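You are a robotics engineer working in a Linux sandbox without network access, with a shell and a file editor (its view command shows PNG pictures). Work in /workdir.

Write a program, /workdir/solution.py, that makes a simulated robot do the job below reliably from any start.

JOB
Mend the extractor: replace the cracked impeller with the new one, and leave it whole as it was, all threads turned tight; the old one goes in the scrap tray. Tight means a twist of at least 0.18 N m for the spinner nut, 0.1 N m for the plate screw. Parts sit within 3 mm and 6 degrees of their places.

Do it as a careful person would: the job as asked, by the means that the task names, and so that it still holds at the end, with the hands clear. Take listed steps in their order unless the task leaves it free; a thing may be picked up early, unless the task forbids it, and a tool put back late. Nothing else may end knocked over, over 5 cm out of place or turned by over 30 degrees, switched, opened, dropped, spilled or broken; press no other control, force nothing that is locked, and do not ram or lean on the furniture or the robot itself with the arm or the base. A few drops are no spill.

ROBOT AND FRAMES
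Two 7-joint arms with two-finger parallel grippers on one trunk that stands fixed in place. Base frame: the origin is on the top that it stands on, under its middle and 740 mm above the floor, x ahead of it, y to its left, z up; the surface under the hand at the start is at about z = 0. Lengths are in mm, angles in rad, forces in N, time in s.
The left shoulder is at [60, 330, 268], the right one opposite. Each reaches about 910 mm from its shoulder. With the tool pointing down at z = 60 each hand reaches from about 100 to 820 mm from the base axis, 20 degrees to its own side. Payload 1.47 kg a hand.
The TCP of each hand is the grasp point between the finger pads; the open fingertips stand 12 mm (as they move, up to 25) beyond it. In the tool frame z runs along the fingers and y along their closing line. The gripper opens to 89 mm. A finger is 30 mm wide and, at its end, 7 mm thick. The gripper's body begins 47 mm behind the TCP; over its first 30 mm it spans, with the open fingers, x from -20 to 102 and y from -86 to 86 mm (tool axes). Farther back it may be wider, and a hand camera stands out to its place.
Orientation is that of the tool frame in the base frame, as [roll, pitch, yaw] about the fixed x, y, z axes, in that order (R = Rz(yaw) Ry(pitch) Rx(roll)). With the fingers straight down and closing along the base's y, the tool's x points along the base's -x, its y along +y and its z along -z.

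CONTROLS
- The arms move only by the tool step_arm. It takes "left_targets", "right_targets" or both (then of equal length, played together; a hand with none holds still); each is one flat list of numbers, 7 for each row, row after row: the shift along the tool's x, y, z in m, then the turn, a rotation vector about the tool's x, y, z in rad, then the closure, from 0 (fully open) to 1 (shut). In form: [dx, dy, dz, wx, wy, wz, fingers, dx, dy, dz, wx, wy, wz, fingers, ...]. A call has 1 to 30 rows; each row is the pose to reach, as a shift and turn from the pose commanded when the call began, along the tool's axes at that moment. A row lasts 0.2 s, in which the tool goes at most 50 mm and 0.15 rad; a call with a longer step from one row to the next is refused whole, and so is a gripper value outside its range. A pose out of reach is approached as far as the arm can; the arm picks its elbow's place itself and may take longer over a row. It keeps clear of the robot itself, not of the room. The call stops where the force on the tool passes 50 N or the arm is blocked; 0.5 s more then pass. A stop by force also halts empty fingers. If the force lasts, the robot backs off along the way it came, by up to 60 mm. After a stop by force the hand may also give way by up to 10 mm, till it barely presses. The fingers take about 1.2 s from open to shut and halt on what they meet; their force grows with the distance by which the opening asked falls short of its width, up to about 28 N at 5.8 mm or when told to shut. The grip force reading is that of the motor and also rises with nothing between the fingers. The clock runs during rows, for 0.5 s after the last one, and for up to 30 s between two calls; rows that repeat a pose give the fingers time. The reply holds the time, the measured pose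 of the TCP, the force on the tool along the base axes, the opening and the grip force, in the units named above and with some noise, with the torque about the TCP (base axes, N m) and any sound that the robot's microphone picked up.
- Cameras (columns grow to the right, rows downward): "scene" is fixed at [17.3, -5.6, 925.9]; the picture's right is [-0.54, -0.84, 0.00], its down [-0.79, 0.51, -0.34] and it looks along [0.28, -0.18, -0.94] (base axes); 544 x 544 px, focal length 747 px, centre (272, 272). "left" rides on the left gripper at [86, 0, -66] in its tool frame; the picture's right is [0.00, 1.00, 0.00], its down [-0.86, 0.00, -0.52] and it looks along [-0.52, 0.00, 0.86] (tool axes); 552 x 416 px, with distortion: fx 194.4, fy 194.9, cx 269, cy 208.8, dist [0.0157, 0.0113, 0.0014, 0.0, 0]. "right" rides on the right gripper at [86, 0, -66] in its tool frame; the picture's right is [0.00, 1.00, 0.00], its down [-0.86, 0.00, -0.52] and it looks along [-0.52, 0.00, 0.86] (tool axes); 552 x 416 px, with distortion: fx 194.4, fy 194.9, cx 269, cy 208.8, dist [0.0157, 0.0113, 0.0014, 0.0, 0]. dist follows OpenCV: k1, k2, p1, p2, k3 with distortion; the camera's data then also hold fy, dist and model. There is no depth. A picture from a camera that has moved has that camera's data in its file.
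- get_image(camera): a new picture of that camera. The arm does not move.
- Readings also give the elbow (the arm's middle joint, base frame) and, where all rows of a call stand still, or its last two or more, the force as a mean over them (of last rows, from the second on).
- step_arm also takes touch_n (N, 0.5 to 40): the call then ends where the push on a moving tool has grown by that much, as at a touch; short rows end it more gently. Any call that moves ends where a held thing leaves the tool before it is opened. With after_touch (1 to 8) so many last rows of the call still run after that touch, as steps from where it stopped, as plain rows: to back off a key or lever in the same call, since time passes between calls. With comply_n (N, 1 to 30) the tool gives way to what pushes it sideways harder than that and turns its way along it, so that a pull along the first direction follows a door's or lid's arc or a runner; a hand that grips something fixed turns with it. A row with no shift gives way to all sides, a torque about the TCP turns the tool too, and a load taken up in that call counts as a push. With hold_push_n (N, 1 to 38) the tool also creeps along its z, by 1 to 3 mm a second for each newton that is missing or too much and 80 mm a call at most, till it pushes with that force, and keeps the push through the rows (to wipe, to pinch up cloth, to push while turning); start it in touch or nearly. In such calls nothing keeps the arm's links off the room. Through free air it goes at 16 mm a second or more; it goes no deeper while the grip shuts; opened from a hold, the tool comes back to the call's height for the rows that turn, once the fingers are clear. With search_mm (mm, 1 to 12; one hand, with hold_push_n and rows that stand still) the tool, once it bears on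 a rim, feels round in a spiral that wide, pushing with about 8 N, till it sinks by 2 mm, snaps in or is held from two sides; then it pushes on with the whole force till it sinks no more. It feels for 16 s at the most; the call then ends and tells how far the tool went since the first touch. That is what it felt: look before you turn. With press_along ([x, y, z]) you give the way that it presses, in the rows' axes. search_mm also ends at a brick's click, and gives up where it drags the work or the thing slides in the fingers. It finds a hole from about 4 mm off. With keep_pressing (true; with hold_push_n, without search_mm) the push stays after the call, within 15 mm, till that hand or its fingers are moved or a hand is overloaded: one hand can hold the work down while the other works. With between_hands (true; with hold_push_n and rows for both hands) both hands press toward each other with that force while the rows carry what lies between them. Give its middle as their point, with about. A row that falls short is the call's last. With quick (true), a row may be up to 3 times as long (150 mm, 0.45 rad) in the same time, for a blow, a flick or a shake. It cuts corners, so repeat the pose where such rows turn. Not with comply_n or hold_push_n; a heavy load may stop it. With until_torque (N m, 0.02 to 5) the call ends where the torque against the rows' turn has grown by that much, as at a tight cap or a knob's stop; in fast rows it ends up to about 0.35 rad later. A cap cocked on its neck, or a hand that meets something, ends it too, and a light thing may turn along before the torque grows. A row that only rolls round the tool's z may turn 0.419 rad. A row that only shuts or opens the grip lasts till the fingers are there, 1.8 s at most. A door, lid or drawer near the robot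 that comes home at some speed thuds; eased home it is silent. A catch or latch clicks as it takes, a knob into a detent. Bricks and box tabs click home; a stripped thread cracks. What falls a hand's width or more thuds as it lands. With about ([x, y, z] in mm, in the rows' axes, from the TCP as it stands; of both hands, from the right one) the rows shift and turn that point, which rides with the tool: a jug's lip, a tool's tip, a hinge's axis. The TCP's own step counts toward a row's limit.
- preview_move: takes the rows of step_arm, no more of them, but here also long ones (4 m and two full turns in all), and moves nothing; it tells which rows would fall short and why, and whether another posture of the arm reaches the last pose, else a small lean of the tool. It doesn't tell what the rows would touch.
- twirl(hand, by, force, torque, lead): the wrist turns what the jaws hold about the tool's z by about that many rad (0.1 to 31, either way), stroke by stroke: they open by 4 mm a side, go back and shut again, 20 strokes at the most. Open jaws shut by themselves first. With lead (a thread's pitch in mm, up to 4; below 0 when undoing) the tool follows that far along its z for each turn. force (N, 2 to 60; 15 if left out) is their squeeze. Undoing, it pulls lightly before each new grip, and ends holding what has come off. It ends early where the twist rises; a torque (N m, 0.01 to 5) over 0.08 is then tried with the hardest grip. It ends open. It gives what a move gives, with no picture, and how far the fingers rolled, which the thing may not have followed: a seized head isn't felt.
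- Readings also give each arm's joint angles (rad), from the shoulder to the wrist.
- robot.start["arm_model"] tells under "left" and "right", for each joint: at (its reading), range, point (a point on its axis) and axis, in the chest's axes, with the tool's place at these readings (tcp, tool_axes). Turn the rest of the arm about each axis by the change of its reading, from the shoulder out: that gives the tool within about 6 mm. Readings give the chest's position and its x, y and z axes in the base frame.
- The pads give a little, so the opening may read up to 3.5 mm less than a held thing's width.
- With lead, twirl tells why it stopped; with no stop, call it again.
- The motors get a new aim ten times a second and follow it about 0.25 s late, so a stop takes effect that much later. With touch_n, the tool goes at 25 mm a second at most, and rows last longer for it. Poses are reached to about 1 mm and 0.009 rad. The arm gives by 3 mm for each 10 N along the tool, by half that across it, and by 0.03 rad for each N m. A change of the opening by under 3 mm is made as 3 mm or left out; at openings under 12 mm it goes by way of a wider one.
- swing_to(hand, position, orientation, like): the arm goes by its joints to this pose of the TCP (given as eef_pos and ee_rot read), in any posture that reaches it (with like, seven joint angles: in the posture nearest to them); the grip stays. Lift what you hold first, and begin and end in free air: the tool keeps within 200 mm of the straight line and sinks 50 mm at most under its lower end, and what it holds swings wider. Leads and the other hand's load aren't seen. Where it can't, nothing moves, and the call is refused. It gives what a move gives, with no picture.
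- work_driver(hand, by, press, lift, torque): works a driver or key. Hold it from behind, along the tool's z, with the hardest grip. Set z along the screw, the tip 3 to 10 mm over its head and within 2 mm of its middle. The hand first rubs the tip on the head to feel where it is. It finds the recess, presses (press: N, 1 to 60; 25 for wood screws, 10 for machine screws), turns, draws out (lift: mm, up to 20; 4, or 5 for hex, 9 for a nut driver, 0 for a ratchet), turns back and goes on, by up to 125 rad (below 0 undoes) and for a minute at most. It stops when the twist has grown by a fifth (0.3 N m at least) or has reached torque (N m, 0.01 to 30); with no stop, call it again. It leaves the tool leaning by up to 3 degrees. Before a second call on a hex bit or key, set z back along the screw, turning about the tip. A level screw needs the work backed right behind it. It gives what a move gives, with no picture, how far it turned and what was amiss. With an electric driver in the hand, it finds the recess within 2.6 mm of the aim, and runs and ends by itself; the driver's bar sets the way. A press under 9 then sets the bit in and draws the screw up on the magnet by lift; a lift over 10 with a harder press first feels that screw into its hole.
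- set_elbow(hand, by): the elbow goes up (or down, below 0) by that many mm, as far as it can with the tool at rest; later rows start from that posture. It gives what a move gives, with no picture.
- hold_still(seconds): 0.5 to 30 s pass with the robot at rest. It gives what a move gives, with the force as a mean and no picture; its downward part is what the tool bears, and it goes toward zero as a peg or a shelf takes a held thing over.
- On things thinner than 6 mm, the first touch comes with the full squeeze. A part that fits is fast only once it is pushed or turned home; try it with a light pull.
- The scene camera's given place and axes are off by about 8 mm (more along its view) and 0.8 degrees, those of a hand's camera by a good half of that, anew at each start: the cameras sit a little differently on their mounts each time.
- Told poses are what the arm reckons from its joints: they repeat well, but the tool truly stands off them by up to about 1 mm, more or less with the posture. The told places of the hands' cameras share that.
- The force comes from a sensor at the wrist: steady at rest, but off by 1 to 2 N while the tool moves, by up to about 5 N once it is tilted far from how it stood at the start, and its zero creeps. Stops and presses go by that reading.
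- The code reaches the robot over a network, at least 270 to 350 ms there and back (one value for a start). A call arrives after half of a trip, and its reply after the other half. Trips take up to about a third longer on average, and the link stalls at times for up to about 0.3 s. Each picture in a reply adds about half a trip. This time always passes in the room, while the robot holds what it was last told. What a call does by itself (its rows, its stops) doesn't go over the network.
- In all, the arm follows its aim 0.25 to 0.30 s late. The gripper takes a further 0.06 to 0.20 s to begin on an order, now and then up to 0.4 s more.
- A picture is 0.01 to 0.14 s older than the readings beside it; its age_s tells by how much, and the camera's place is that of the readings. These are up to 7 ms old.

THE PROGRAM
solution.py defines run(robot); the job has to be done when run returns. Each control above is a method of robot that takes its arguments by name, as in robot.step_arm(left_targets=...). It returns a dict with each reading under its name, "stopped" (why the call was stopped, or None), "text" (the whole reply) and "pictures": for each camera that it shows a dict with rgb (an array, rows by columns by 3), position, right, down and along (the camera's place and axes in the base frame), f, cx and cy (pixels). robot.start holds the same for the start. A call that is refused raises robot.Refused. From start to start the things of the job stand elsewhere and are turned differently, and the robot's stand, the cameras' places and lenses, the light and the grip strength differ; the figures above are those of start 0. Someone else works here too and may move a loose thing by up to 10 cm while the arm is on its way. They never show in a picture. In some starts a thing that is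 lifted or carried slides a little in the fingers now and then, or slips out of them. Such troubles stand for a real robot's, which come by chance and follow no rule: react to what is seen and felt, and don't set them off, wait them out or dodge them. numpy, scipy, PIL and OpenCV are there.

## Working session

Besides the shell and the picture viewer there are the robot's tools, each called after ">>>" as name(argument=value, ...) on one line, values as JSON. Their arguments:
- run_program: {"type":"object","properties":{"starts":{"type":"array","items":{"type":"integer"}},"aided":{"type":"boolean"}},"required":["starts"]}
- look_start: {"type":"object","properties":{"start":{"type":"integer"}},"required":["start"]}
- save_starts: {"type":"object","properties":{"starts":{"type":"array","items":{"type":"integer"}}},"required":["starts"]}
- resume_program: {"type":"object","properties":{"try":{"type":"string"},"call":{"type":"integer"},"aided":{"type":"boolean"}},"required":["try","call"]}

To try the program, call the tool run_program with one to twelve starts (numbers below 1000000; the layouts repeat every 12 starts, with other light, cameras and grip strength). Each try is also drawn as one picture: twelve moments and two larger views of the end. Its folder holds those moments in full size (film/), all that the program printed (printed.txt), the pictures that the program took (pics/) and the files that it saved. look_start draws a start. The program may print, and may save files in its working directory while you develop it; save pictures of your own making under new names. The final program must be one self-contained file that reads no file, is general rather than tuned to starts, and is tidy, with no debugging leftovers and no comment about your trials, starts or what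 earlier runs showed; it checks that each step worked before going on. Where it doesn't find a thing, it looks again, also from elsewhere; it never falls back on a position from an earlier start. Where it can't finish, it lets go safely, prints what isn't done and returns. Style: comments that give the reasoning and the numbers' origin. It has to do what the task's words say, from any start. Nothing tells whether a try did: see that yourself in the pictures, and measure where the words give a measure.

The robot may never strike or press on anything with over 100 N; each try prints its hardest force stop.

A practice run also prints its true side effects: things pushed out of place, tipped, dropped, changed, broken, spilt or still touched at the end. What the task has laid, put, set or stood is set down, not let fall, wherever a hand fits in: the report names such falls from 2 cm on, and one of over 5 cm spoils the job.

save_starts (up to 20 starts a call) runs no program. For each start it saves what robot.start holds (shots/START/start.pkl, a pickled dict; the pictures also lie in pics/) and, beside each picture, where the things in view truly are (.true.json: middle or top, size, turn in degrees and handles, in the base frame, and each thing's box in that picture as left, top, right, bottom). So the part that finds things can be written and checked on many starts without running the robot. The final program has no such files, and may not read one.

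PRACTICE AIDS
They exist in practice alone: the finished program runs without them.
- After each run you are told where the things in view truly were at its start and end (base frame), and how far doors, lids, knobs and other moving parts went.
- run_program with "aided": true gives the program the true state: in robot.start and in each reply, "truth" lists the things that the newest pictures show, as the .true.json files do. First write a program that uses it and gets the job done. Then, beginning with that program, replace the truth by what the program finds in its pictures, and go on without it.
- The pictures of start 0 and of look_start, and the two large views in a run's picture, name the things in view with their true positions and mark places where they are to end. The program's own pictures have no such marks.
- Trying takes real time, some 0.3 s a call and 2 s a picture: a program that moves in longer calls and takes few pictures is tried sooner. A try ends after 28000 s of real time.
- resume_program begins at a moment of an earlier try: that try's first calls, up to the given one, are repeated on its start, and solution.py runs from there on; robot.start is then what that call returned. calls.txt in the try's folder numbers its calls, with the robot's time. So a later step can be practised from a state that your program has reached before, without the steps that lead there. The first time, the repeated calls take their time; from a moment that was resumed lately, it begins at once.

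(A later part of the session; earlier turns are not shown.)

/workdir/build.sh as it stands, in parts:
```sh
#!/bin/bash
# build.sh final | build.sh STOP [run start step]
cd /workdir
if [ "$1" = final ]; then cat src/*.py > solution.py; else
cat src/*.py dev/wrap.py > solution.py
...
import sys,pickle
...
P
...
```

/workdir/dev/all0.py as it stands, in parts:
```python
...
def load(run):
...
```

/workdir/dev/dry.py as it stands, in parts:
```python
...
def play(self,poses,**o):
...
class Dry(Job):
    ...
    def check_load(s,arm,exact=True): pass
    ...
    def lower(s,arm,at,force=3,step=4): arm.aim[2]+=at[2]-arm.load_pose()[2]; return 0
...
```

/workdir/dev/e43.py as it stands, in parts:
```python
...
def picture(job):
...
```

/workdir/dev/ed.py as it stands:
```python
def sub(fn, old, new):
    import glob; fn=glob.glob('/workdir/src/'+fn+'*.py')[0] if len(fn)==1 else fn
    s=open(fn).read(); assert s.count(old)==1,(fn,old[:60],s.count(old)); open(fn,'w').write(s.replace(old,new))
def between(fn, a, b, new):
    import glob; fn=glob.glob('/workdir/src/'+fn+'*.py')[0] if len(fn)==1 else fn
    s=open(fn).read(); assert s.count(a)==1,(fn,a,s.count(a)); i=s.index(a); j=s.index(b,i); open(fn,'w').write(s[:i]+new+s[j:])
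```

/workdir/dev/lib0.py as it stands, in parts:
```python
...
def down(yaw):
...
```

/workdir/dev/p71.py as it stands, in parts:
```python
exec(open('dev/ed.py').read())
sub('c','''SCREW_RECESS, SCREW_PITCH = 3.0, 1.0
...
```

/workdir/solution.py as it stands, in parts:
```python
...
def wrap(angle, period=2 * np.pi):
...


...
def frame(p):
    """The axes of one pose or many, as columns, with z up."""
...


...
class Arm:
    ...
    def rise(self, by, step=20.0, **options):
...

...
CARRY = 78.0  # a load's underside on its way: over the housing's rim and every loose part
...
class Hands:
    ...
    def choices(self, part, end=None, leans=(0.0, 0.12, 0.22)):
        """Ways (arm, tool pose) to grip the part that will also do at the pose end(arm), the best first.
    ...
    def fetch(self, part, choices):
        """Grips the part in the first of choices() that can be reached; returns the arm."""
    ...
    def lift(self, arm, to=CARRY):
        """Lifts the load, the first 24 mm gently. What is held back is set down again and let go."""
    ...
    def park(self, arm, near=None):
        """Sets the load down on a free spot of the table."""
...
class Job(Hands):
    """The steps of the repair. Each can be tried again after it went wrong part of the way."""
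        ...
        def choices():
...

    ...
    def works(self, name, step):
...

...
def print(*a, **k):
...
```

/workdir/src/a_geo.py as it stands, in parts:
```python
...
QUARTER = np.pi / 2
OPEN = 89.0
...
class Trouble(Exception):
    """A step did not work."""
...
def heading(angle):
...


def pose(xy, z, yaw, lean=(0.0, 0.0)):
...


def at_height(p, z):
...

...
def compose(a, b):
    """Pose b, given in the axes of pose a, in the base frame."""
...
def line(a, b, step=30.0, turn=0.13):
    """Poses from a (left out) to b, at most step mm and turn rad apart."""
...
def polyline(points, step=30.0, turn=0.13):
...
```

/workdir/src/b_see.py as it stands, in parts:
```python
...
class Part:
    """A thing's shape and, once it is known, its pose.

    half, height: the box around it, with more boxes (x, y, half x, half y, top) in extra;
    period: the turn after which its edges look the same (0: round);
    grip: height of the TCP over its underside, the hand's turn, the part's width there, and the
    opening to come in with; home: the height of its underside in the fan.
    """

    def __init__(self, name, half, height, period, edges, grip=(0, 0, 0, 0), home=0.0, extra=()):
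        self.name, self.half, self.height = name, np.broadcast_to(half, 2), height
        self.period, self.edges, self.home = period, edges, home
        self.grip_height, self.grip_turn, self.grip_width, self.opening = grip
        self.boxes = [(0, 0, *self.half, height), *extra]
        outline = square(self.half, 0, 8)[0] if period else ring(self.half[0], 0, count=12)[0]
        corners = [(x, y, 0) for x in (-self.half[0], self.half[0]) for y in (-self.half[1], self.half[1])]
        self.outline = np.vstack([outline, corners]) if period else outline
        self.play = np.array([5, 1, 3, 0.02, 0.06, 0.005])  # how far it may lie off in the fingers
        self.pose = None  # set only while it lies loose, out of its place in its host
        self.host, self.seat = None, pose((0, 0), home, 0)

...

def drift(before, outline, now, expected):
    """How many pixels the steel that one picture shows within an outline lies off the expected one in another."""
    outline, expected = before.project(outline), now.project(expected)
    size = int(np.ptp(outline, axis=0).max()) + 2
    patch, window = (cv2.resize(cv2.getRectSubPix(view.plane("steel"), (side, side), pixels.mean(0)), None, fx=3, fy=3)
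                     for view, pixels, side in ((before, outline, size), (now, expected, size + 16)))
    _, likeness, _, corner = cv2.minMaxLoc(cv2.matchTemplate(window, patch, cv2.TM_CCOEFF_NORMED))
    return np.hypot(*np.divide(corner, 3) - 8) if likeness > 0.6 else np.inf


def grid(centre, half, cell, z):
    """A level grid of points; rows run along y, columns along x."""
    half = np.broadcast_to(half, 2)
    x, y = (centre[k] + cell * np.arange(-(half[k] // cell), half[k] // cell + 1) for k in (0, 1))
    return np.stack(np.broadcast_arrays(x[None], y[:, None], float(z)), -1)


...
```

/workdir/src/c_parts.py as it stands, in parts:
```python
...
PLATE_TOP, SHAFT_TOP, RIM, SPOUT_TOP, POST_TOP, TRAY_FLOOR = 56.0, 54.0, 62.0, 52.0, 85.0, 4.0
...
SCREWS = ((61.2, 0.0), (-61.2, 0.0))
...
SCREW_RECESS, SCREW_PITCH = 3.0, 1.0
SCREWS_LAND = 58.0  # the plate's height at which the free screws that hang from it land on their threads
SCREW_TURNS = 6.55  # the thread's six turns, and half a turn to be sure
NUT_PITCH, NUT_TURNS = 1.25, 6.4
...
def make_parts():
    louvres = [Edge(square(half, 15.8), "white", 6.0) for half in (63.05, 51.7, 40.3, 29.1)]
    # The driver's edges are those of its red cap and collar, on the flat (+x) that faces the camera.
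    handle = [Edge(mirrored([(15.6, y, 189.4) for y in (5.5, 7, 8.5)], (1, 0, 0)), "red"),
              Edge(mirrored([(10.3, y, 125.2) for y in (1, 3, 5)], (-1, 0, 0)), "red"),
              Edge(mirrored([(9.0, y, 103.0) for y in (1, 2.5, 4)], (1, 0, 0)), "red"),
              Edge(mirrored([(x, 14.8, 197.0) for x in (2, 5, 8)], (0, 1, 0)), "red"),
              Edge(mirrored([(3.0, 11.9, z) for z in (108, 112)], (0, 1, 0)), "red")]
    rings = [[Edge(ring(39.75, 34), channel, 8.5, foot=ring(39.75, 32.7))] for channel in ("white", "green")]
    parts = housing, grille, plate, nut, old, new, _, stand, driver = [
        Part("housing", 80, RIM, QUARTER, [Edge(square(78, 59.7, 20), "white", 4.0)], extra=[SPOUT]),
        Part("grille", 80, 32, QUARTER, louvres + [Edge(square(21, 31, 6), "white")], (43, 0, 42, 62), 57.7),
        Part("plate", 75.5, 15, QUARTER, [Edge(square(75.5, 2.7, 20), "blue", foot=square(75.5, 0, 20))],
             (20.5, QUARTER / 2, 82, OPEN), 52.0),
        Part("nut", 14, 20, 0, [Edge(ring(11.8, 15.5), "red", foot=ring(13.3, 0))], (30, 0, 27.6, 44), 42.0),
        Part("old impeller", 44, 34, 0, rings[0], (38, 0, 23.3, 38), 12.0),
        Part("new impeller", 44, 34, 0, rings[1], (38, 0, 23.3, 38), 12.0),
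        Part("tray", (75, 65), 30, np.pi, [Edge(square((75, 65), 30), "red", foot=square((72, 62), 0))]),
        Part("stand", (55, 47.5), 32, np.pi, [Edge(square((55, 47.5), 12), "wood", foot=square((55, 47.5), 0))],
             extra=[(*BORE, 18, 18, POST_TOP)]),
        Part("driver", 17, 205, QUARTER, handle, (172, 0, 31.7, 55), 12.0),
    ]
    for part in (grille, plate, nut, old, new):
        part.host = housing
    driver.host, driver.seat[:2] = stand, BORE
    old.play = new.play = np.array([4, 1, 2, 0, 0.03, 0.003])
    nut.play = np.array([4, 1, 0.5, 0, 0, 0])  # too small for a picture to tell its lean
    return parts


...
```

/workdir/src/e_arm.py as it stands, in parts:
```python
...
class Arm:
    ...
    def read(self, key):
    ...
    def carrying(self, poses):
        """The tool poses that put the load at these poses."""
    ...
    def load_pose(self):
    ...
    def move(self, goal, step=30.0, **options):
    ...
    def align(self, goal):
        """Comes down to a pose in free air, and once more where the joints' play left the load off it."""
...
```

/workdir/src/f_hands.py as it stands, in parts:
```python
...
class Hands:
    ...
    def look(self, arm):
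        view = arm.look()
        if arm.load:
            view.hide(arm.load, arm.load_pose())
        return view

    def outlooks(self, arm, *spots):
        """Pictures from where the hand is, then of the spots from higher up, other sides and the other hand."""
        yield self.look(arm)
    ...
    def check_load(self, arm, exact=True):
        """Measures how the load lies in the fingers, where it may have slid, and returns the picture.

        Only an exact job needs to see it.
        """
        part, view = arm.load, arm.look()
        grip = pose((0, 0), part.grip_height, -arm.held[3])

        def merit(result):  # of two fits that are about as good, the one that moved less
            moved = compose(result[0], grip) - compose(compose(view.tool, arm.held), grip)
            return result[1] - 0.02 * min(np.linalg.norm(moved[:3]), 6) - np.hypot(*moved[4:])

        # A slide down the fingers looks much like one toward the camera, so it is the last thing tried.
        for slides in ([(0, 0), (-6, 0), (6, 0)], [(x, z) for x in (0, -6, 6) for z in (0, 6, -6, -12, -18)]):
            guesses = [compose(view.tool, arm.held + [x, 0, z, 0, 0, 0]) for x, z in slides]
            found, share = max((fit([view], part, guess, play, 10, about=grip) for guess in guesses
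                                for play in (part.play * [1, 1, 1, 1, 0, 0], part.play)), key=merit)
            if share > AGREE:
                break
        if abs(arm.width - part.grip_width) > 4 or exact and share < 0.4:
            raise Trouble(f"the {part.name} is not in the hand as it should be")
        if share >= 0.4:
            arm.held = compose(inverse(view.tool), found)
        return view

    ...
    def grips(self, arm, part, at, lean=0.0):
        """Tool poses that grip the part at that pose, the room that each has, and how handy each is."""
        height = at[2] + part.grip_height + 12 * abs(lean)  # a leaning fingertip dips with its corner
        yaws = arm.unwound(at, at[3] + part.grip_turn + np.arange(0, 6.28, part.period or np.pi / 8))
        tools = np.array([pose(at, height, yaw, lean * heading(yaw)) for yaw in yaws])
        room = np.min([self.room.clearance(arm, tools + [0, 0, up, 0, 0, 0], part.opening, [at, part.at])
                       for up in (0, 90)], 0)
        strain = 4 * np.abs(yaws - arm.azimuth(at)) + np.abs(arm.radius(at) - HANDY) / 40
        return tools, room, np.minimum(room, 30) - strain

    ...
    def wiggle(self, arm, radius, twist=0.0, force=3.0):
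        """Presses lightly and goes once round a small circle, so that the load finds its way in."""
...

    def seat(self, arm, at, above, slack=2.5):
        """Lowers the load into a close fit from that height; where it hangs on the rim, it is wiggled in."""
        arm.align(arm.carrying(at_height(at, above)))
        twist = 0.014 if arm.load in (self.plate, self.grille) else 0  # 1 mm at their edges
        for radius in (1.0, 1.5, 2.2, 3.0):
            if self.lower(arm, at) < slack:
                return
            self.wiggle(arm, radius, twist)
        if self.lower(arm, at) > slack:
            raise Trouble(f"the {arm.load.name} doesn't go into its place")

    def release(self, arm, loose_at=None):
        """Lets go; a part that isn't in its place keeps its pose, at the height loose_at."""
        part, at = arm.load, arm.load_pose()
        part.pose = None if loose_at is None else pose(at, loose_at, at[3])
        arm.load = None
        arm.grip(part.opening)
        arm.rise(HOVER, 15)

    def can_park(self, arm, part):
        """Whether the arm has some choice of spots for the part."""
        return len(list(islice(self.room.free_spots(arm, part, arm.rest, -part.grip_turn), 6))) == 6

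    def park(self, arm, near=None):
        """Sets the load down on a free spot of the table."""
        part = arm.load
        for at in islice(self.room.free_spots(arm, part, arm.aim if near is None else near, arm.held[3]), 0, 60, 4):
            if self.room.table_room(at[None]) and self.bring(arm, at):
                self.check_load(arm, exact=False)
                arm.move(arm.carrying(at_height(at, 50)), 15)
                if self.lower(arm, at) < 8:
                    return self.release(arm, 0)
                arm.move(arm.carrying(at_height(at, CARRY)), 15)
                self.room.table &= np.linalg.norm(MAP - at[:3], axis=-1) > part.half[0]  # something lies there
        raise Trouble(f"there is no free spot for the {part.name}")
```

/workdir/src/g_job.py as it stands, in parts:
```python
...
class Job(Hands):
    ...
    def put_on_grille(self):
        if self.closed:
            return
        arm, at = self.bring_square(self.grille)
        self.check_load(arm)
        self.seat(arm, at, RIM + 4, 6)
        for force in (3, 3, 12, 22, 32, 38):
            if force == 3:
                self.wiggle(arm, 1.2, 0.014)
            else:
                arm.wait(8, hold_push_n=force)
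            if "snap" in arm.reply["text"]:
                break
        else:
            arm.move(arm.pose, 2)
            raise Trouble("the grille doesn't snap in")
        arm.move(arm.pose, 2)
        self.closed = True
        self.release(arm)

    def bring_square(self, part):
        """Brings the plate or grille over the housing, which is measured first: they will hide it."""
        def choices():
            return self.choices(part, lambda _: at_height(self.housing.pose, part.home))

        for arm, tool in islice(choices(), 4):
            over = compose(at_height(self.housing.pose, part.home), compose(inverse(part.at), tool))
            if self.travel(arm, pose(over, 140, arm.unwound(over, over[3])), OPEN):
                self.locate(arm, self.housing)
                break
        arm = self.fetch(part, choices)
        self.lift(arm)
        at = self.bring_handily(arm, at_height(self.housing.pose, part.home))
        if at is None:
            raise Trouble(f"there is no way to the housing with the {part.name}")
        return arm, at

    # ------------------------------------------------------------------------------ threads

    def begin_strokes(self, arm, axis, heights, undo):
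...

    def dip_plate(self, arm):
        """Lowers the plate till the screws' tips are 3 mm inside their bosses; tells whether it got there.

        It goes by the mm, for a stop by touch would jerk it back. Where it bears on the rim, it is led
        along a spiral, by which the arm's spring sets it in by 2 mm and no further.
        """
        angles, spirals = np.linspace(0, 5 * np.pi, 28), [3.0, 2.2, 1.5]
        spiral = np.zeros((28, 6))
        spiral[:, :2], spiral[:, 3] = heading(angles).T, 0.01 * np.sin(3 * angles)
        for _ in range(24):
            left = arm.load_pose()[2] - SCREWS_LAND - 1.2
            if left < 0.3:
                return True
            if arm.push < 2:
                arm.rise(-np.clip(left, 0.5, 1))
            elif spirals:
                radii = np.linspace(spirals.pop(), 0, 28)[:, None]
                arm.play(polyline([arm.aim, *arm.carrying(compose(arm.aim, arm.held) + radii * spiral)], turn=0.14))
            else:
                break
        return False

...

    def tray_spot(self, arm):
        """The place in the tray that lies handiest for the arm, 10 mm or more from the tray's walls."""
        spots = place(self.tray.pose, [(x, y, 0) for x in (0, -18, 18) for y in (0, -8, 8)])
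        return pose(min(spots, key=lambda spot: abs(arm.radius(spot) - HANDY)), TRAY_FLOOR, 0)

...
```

```bash
cd /workdir; for s in 132 135 143; do grep -n "no free spot" -B9 runs/046_start$s/log.txt | grep -vE "fit\[|search" | head -12 | sed 's/ J-\?[0-9]*\/-\?[0-9]*\/-\?[0-9]*//' | cut -c1-170; echo; done; cat dev/dry.py | head -70
```

```text
551-  #392 t756 l park n2  (419.6 339.3 70.1 y30.1 l-5.4,-3.1) F[ 0.6 -0.5 -1.1] Mz0.04 w82.1  
552-  #393 t759 l lower n14 t3 (420.1 339.7 30.0 y30.1 l-5.2,-3.1) F[ 0.6 -0.4 -0.1] Mz0.01 w82.1 row 12 (left hand): the force on the tool changed by as much as  
553-  #394 t761 l park n5  (419.2 339.7 98.7 y30.1 l-5.2,-3.1) F[ 0.5 -0.2 -1.2] Mz0.01 w82.1  
554:While freeing the hands: there is no free spot for the plate.
555-  #395 t762 l free_hands n1  (419.5 339.8 99.1 y30.1 l-5.4,-3.1) F[ 0.4 -0.2 -1.2] Mz0.00 w82.1  
556-  #396 t763 r free_hands n1  (312.0 -327.9 469.0 y25.6 l0.1,0.2) F[ 0.3  0.  -0.2] Mz-0.01 w54.7  
557-  #397 t766 l lift n10 t7 (419.1 339.7 123.3 y30.2 l-5.4,-3.1) F[ 0.4 -0.2 -1.1] Mz0.01 w82.1  
558-  #398 t767 l lift n1  (419.1 339.7 123.7 y30.1 l-5.4,-3.1) F[ 0.4 -0.1 -1.2] Mz0.00 w82.1  
559:While freeing the hands: there is no free spot for the plate.
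560-  #399 t768 l free_hands n1  (419.1 339.8 123.8 y30.1 l-5.4,-3.1) F[ 0.5 -0.1 -1.2] Mz0.00 w82.1  
561-  #400 t769 r free_hands n1  (312.0 -328.0 469.0 y25.6 l0.1,0.2) F[-0.1 -0.6 -0.5] Mz0.00 w54.7  
562-  #401 t772 l lift n10 t7 (419.1 339.7 147.6 y30.1 l-5.4,-3.1) F[ 0.4 -0.2 -1.2] Mz0.00 w82.1  

1149-  #743 t1436 l park n2  (379.6 338.6 70.8 y-26.5 l-0.8,0.8) F[ 0.  0. -1.] Mz-0.02 w82.0  
1150-  #744 t1439 l lower n14 t3 (379.9 338.4 29.6 y-26.5 l-0.8,0.9) F[ 0.1  0.  -0.9] Mz-0.02 w82.0 row 13 (left hand): the force on the tool changed by as much as  
1151-  #745 t1441 l park n5  (379.8 338.3 98.7 y-26.6 l-0.8,0.8) F[ 0.1  0.1 -1.3] Mz-0.02 w82.0  
1152:While freeing the hands: there is no free spot for the plate.
1153-  #746 t1442 l free_hands n1  (379.9 338.3 98.4 y-26.6 l-0.8,0.8) F[ 0.   0.2 -1.1] Mz-0.02 w82.0  
1154-  #747 t1443 r free_hands n1  (309.9 -329.4 470.6 y25.8 l-0.1,-0.1) F[ 0.4 -0.5 -0.1] Mz0.00 w55.2  
1155-  #748 t1446 l lift n10 t7 (379.5 338.2 123.0 y-26.6 l-0.8,0.8) F[ 0.2 -0.2 -1.3] Mz-0.03 w82.0  
1156-  #749 t1447 l lift n1  (379.5 338.2 123.5 y-26.5 l-0.8,0.8) F[ 0.3  0.  -1.3] Mz-0.03 w82.0  
1157:While freeing the hands: there is no free spot for the plate.
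1158-  #750 t1448 l free_hands n1  (379.5 338.2 123.4 y-26.5 l-0.8,0.8) F[ 0.2  0.2 -1.3] Mz-0.03 w82.0  
1159-  #751 t1449 r free_hands n1  (309.9 -329.3 470.6 y25.8 l-0.1,-0.1) F[ 0.3 -0.4 -0.3] Mz0.00 w55.2  
1160-  #752 t1452 l lift n10 t7 (379.5 338.7 148.0 y-26.6 l-0.8,0.8) F[ 0.2  0.2 -1.5] Mz-0.03 w82.0  

720-  #504 t1079 l park n2  (379.2 339.9 71.6 y30.5 l-2.7,-1.6) F[-0.1  0.4 -0.9] Mz-0.01 w82.1  
721-  #505 t1083 l lower n14 t3 (379.2 340.0 30.1 y30.5 l-2.7,-1.6) F[-0.1  0.5 -1.1] Mz-0.01 w82.1 row 13 (left hand): the force on the tool changed by as much as  
722-  #506 t1084 l park n5  (378.4 339.8 99.7 y30.5 l-2.7,-1.6) F[ 0.  -0.1 -1.2] Mz0.00 w82.1  
723:While freeing the hands: there is no free spot for the plate.
724-  #507 t1086 l free_hands n1  (378.6 339.8 99.5 y30.5 l-2.7,-1.6) F[ 0.1 -0.1 -1.2] Mz0.00 w82.1  
725-  #508 t1087 r free_hands n1  (310.6 -330.1 466.4 y25.8 l-0.1,-0.1) F[-1.   0.1 -0.8] Mz-0.01 w54.8  
726-  #509 t1090 l lift n10 t7 (378.3 339.2 123.7 y30.5 l-2.7,-1.6) F[-0.3  0.  -0.9] Mz-0.01 w82.1  
727-  #510 t1091 l lift n1  (378.5 340.1 124.6 y30.5 l-2.7,-1.6) F[ 0.1  0.3 -1.2] Mz-0.01 w82.1  
728:While freeing the hands: there is no free spot for the plate.
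729-  #511 t1092 l free_hands n1  (378.4 340.1 124.5 y30.5 l-2.7,-1.6) F[-0.1  0.  -1. ] Mz0.00 w82.1  
730-  #512 t1093 r free_hands n1  (310.6 -330.1 465.3 y25.8 l-0.1,-0.1) F[-0.3 -0.1 -0.8] Mz-0.01 w54.8  
731-  #513 t1096 l lift n10 t7 (378.7 340.4 148.8 y30.5 l-2.7,-1.7) F[ 0.   0.5 -0.9] Mz-0.01 w82.1  

# planning dry run: the robot is replaced by perfect instant motion
import sys; sys.path.insert(0,'/workdir/dev')
MAIN=__name__=='__main__'
import h; from h import *; src(*'abcdefg'); globals().update(vars(h))
LOG=[]
def play(self,poses,**o):
    poses=np.array(poses,ndmin=2); self.aim=poses[-1].copy(); self.reply={'text':'pop snap','stopped':None}; J.rows+=len(poses); J.calls+=1
    if o.get('touch_n')==4: self.aim[2]+=5.5
    return o.get('touch_n')==4
Arm.play=play; Arm.pose=property(lambda s:s.aim.copy()); Arm.push=0.0
def width(s):
    if s.opening: return s.opening
    return s.load.grip_width if s.load else getattr(J,'want',0)
Arm.width=property(width); Arm.twist=0.0; Arm.tare=lambda s:None
Arm.reaches=lambda s,way: bool(arm_balls(s,polyline([s.aim,*way]),30)[2].min()>-3)
class Dry(Job):
    def locate(s,arm,part): pass
    def check_load(s,arm,exact=True): pass
    def gauge_driver(s,arm,mark,at,beside): return at
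    def lower(s,arm,at,force=3,step=4): arm.aim[2]+=at[2]-arm.load_pose()[2]; return 0
    def fetch(s,part,ch):
        s.want=part.grip_width; arm=super().fetch(part,ch); l=np.hypot(*arm.aim[4:])
        LOG.append('%s:%s%s'%(part.name[:3],arm.name[0],'(%.2f)'%l if l>0.02 else '')); return arm
    def park(s,arm,near=None):
        p=arm.load; super().park(arm,near); LOG.append('@%d,%d'%tuple(p.pose[:2]))
    def turn_screw(s,arm,k,undo):
        a,b=s.begin_strokes(arm,place(s.housing.pose,(*SCREWS[k],0)),(SCREW_IN,CARRY),undo); LOG.append('q%d'%round(abs(a-b)/QUARTER))
        arm.roll(b,0.4); s.turns[k]=7*undo; s.tight[k]=not undo; return True
    def nut_holds(s,arm): return s.nut.seat[2]<49.9 or s.step>7
    def tighten(s,arm,end,*a): arm.roll(end,0.4); return s.nut.seat[2]<42.5
    def slide_fan(s,way): LOG.append('slide%d,%d'%tuple(way[-1][:2])); super().slide_fan(way)
def dry(run,start,change=None):
    global J
    real=h.Job; h.Job=Dry; Arm.pose=P0; J=job=offjob(run,start,1); h.Job=real; Arm.pose=property(lambda s:s.aim.copy())
    job.rows=job.calls=0; LOG.clear(); t0=time.process_time()
    job.tight=[True,True]; job.turns=[0,0]; job.slid=np.zeros(6); job.nut_on=True
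    if change and not change(job): return None
    ok=True
    for k,(name,step) in enumerate(job.steps()):
        if k==0: continue
        job.step=k+1
        if not job.attempt(name,step): ok=False; break
        if k==6: job.new.seat[2]=12
    print(start,start%12,'ok' if ok else 'FAIL','cpu %.0f'%(time.process_time()-t0),' '.join(LOG),flush=True); return job
P0=property(lambda s: pose((300,0),300,0))
if MAIN:
    for s in map(int,sys.argv[2:]): dry(int(sys.argv[1]),s)
```

```bash
cd /workdir; cp -r src dev/src_046; cat > /tmp/e.py <<'E'
exec(open('dev/ed.py').read())
# grip turns
sub('b','''    grip: height of the TCP over its underside, the hand's turn, the part's width there, and the
    opening to come in with; home: the height of its underside in the fan.''','''    grip: height of the TCP over its underside, the part's width there, and the opening to come in
    with; home: the height of its underside in the fan.''')
sub('b','grip=(0, 0, 0, 0), home','grip=(0, 0, 0), home')
sub('b','''        self.grip_height, self.grip_turn, self.grip_width, self.opening = grip
''','''        self.grip_height, self.grip_width, self.opening = grip
        self.grip_turns = np.arange(0, 6.28, period or np.pi / 8)  # the hand's yaws, from the part's
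''')
between('b','def drift(','def grid(','')
sub('c','(43, 0, 42, 62)','(43, 42, 62)')
sub('c','(20.5, QUARTER / 2, 82, OPEN)','(20.5, 82, OPEN)')
sub('c','(30, 0, 27.6, 44)','(30, 27.6, 44)')
sub('c','rings[0], (38, 0, 23.3, 38)','rings[0], (38, 23.3, 38)')
sub('c','rings[1], (38, 0, 23.3, 38)','rings[1], (38, 23.3, 38)')
sub('c','(172, 0, 31.7, 55)','(172, 31.7, 55)')
sub('c','''    old.play = new''','''    # The fingers close as nearly along the line of the screws as these allow, or a screw's pull would tilt the plate.
    plate.grip_turns = QUARTER * np.array([0.75, 1.25, 2.75, 3.25])
    old.play = new''')
sub('c','''SCREWS_LAND = 58.0  # the plate's height at which the free screws that hang from it land on their threads
''','''SCREW_HANG = 10.0  # how far a free screw hangs below the plate: it meets its boss as the plate meets the rim
SCREWS_LAND = 58.0  # the plate's height at which its screws land on their threads
PLATE_DIPPED = 56.5  # a little lower, where a screw that missed its hole leans but can't yet fall
''')
sub('f','at[3] + part.grip_turn + np.arange(0, 6.28, part.period or np.pi / 8))','at[3] + part.grip_turns)')
sub('f','-part.grip_turn)','-part.grip_turns[0])')
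sub('f','''        """Measures how the load lies in the fingers, where it may have slid, and returns the picture.

        Only an exact job needs to see it.
        """''','''        """Measures how the load lies in the fingers, where it may have slid. Only an exact job needs to see it."""''')
sub('f','''found)
        return view

''','''found)

''')
between('f','    def seat(','    def release(','''    def settle(self, arm, at, slack=2.5):
        """Lowers the load into a close fit; where it hangs on the rim, it is wiggled in."""
        twist = 0.014 if arm.load in (self.plate, self.grille) else 0  # 1 mm at their edges
        for radius in (1.0, 1.5, 2.2, 3.0):
            if self.lower(arm, at) < slack:
                return
            self.wiggle(arm, radius, twist)
        if self.lower(arm, at) > slack:
            raise Trouble(f"the {arm.load.name} doesn't go into its place")

    def seat(self, arm, at, above, slack=2.5):
        arm.align(arm.carrying(at_height(at, above)))
        self.settle(arm, at, slack)

''')
sub('f','if self.lower(arm, at) < 8:','if self.lower(arm, at) < SCREW_HANG + 3:')
sub('g','''        arm, at = self.bring_square(self.grille)
        self.check_load(arm)
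''','''        arm, at = self.bring_square(self.grille)
''')
sub('g','''with the {part.name}")
        return arm, at

    # ---''','''with the {part.name}")
        self.check_load(arm)
        return arm, at

    # ---''')
between('g','    def dip_plate(','    def tray_spot(','''    def ease_plate(self, arm, goal):
        """Lowers the plate into the rim by the mm, for a stop by touch would jerk it back.

        Where it bears on the rim, it is led along a spiral, by which the arm's spring sets it in.
        """
        angles, radii = np.linspace(0, 5 * np.pi, 28), [3.0, 2.2, 1.5]
        spiral = np.zeros((28, 6))
        spiral[:, :2], spiral[:, 3] = heading(angles).T, 0.01 * np.sin(3 * angles)
        for at in line(compose(arm.aim, arm.held), goal, 1, 0.008):
            arm.play(arm.carrying(at))
            while arm.push > 2:
                if not radii:
                    raise Trouble("the plate doesn't go into the rim")
                turns = at + spiral * np.linspace(radii.pop(), 0, 28)[:, None]
                arm.play(polyline([arm.aim, *arm.carrying(turns)], turn=0.14))

    def rocked(self, level, side, height):
        """The pose of the dipped plate with the screw on one side raised to that height, its tip still over its boss."""
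        lean = -side * heading(self.housing.pose[3]) * (height - level[2]) / (2 * SCREWS[0][0])
        return pose(level[:2] + SCREW_HANG * lean, (height + level[2]) / 2, level[3], lean)

    def screw_clings(self, arm, level, side, idle):
        """Raises one side of the plate till its screw holds it back, or else hangs free again."""
        for height in np.arange(SCREWS_LAND - 0.6, SCREWS_LAND + 3, 0.6):
            arm.play(arm.carrying(self.rocked(level, side, height)))
            if idle - arm.push > 1.8:  # it would let go at 4 N
                return True
        arm.move(arm.carrying(self.rocked(level, side, RIM + 2)), 0.5)
        return False

    def put_on_plate(self):
        """One screw in ten lands beside its hole, and would topple as the plate goes on down.

        One that is in its hole clings to its thread, so each side is lifted and lowered till it does.
        """
        if self.plate.pose is None:
            return
        arm, at = self.bring_square(self.plate)
        arm.align(arm.carrying(at_height(at, RIM + 2.5)))
        idle = arm.push
        self.ease_plate(arm, at_height(at, PLATE_DIPPED))
        level = pose(arm.load_pose(), PLATE_DIPPED, arm.load_pose()[3])  # the rim has centred it
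        for side in (1, -1):
            for _ in range(5):
                clings = self.screw_clings(arm, level, side, idle)
                self.ease_plate(arm, level)
                if clings:
                    break
        self.settle(arm, at_height(level, at[2]), 2)
        self.release(arm)

''')
E
python3 /tmp/e.py; grep -n "grip_turn\b" src/*; sed -i 's/^def play(self,poses,\*\*o):/Job.screw_clings=lambda *a:True\ndef play(self,poses,**o):/' dev/dry.py; (python3 dev/dry.py 42 96 97 98 99 100 101 > /tmp/d1 2>&1 & python3 dev/dry.py 42 102 103 104 105 106 107 > /tmp/d2 2>&1; wait); cat /tmp/d1 /tmp/d2 | cut -c1-260
```

```text
96 0 ok cpu 4 gri:l @320,160 dri:r q3 q3 pla:l @400,340 nut:r @340,-60 old:l(0.12) new:l nut:l pla:l dri:r q3 q3 gri:l
97 1 ok cpu 4 gri:r @420,-600 dri:r(0.15) q3 q3 pla:l @320,260 nut:l @280,-220 old:r(0.12) new:r(0.12) nut:l pla:l dri:r(0.15) q3 q3 gri:r
While undoing the plate screws: no hand can reach the driver.
98 2 ok cpu 6 gri:r @240,260 dri:r(0.30) q3 q3 pla:r @500,-380 nut:r @300,0 old:r new:r nut:r pla:r dri:r(0.30) q3 q3 gri:r
99 3 ok cpu 5 gri:r @400,80 dri:r(0.30) q2 q3 pla:l @300,300 nut:l @320,-220 old:r(0.12) new:l nut:l pla:l dri:r(0.30) q2 q3 gri:r
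100 4 ok cpu 6 gri:r @300,160 dri:l q3 q3 pla:l @180,540 nut:r @340,-220 old:r(0.12) new:r(0.22) nut:r pla:l dri:l q3 q3 gri:l
101 5 ok cpu 5 gri:l @300,180 dri:r q3 q3 pla:r @380,-520 nut:r @200,-580 old:l new:r nut:r pla:r dri:r q3 q3 gri:r
102 6 ok cpu 5 gri:r @360,200 dri:r(0.15) q3 q3 pla:r @360,-500 nut:r @180,120 old:l new:r nut:r pla:r dri:r(0.15) q3 q3 gri:r
103 7 ok cpu 8 slide100,-40 gri:l(0.20) gri:l @280,440 dri:l q3 q3 pla:l @480,400 nut:l @200,-220 old:r new:r nut:l pla:l dri:l q3 q3 gri:l slide-100,40 gri:l(0.20)
104 8 ok cpu 5 gri:r @140,140 dri:r q3 q3 pla:r @420,-520 nut:r @300,-260 old:r(0.12) new:l nut:r pla:r dri:r q3 q3 gri:r
105 9 ok cpu 4 gri:l @380,480 dri:l q3 q3 pla:l @120,580 nut:l @320,200 old:l new:l(0.22) nut:l pla:l dri:l q3 q3 gri:l
106 10 ok cpu 7 slide80,0 gri:r(0.20) gri:l @300,80 dri:r(0.30) q2 q3 pla:l @300,300 nut:l @440,80 old:l new:l nut:l pla:l dri:r(0.30) q2 q3 gri:l slide-80,0 gri:r(0.20)
107 11 ok cpu 5 gri:r @220,180 dri:r(0.15) q2 q3 pla:l @400,320 nut:l @300,-20 old:r(0.12) new:l nut:l pla:l dri:r(0.15) q2 q3 gri:r
```

```bash
cd /workdir; cat > dev/x_seat4.py <<'E'

def XT(arm, tag):
    r = arm.robot.get_image(camera=arm.name); tr = list(r["truth"])
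    if sum(t["name"] == "plate screw" for t in tr) < 2: tr += arm.robot.get_image(camera=arm.other.name)["truth"] + arm.robot.get_image(camera="scene")["truth"]
    H = STATE["job"].housing.pose
    sc = sorted({tuple(int(v) for v in ((np.r_[t["centre"]] - H[:3]) @ frame(H)).round()) + (t["tilt"],) for t in tr if t["name"] == "plate screw" and "centre" in t}, reverse=True)
    pl = [(t["centre"][2] - 7, t["tilt"]) for t in tr if t["name"] == "inlet plate" and "centre" in t][:1]
    print("X   %-8s" % tag, sc, pl); return max([s[3] for s in sc] + [0])
def FM(arm):
    H = STATE["job"].housing.pose; M = arm.read("moment") @ frame(H); F = arm.read("ft_force")
    return "%.1f/%.1f/%.2f" % (F[2], np.hypot(*F[:2]), M[1])
def clings(self, arm, level, side, idle):
    if STATE.get("peek"): XT(arm, "dipped")
    out, res = ["idle %.1f now %s:" % (idle, FM(arm))], False
    for height in np.arange(SCREWS_LAND - 0.6, SCREWS_LAND + 3, 0.6):
        arm.play(arm.carrying(self.rocked(level, side, height))); out.append(FM(arm))
        if idle - arm.push > 1.8: res = True; break
    else: arm.move(arm.carrying(self.rocked(level, side, RIM + 2)), 0.5)
    print("X   side %+d %s" % (side, res), *out); STATE["peek"] = not res
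    return res
Job.screw_clings = clings
_square = Job.bring_square
def square_(self, part):
    STATE["peek"] = True
    arm = next((a for a in self.arms if a.load is part), None)
    if not arm: return _square(self, part)
    self.check_load(arm); part.pose = None
    at = at_height(self.housing.pose, 52); at[3] = arm.load_yaw + wrap(at[3] - arm.load_yaw)
    return arm, at + np.r_[RNG.normal(0, 0.45, 2), 0, RNG.normal(0, 0.003), 0, 0]
Job.bring_square = square_
RNG = np.random.default_rng(5)
def xplate(job):
    STATE["job"] = job
    for k in range(9):
        print("X trial", k)
        if job.plate.pose is None: job.plate.pose = pose((900, 0), 300, 0)
        if not job.works("x on", job.put_on_plate): return
        arm = next(a for a in job.arms if np.linalg.norm(a.aim[:2] - job.housing.pose[:2]) < 40)
        if XT(arm, "END") > 12 or k == 8: return
        arm = job.fetch(job.plate, lambda: (way for way in job.choices(job.plate, lambda _: job.plate.at) if way[0] is arm))
        if k == 3:
            arm.rise(4, 1); level = pose(arm.load_pose(), PLATE_DIPPED, arm.load_pose()[3]); out = []
            for height in np.arange(57, 64, 0.6): arm.play(arm.carrying(job.rocked(level, 1, height))); out.append(FM(arm))
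            print("X   yank", *out); XT(arm, "yanked"); arm.move(arm.carrying(at_height(level, 60)), 1)
        arm.rise(66 - arm.load_pose()[2], 1); job.lift(arm, CARRY + 8 if k < 2 else CARRY - 8)
        if k < 2: job.park(arm)
        else: arm.move(arm.carrying(pose(arm.load_pose(), CARRY, arm.load_yaw)))
_steps = Job.steps
Job.steps = lambda self: _steps(self)[:4] + [("xseat", lambda: xplate(self))]
_attempt = Job.attempt
Job.attempt = lambda self, name, step: self.works(name, step) if name == "xseat" else _attempt(self, name, step)
E
./build.sh 99; cat dev/x_seat4.py >> solution.py; python3 -c "import ast;ast.parse(open('/workdir/solution.py').read())"
```

```text
(no output)
```

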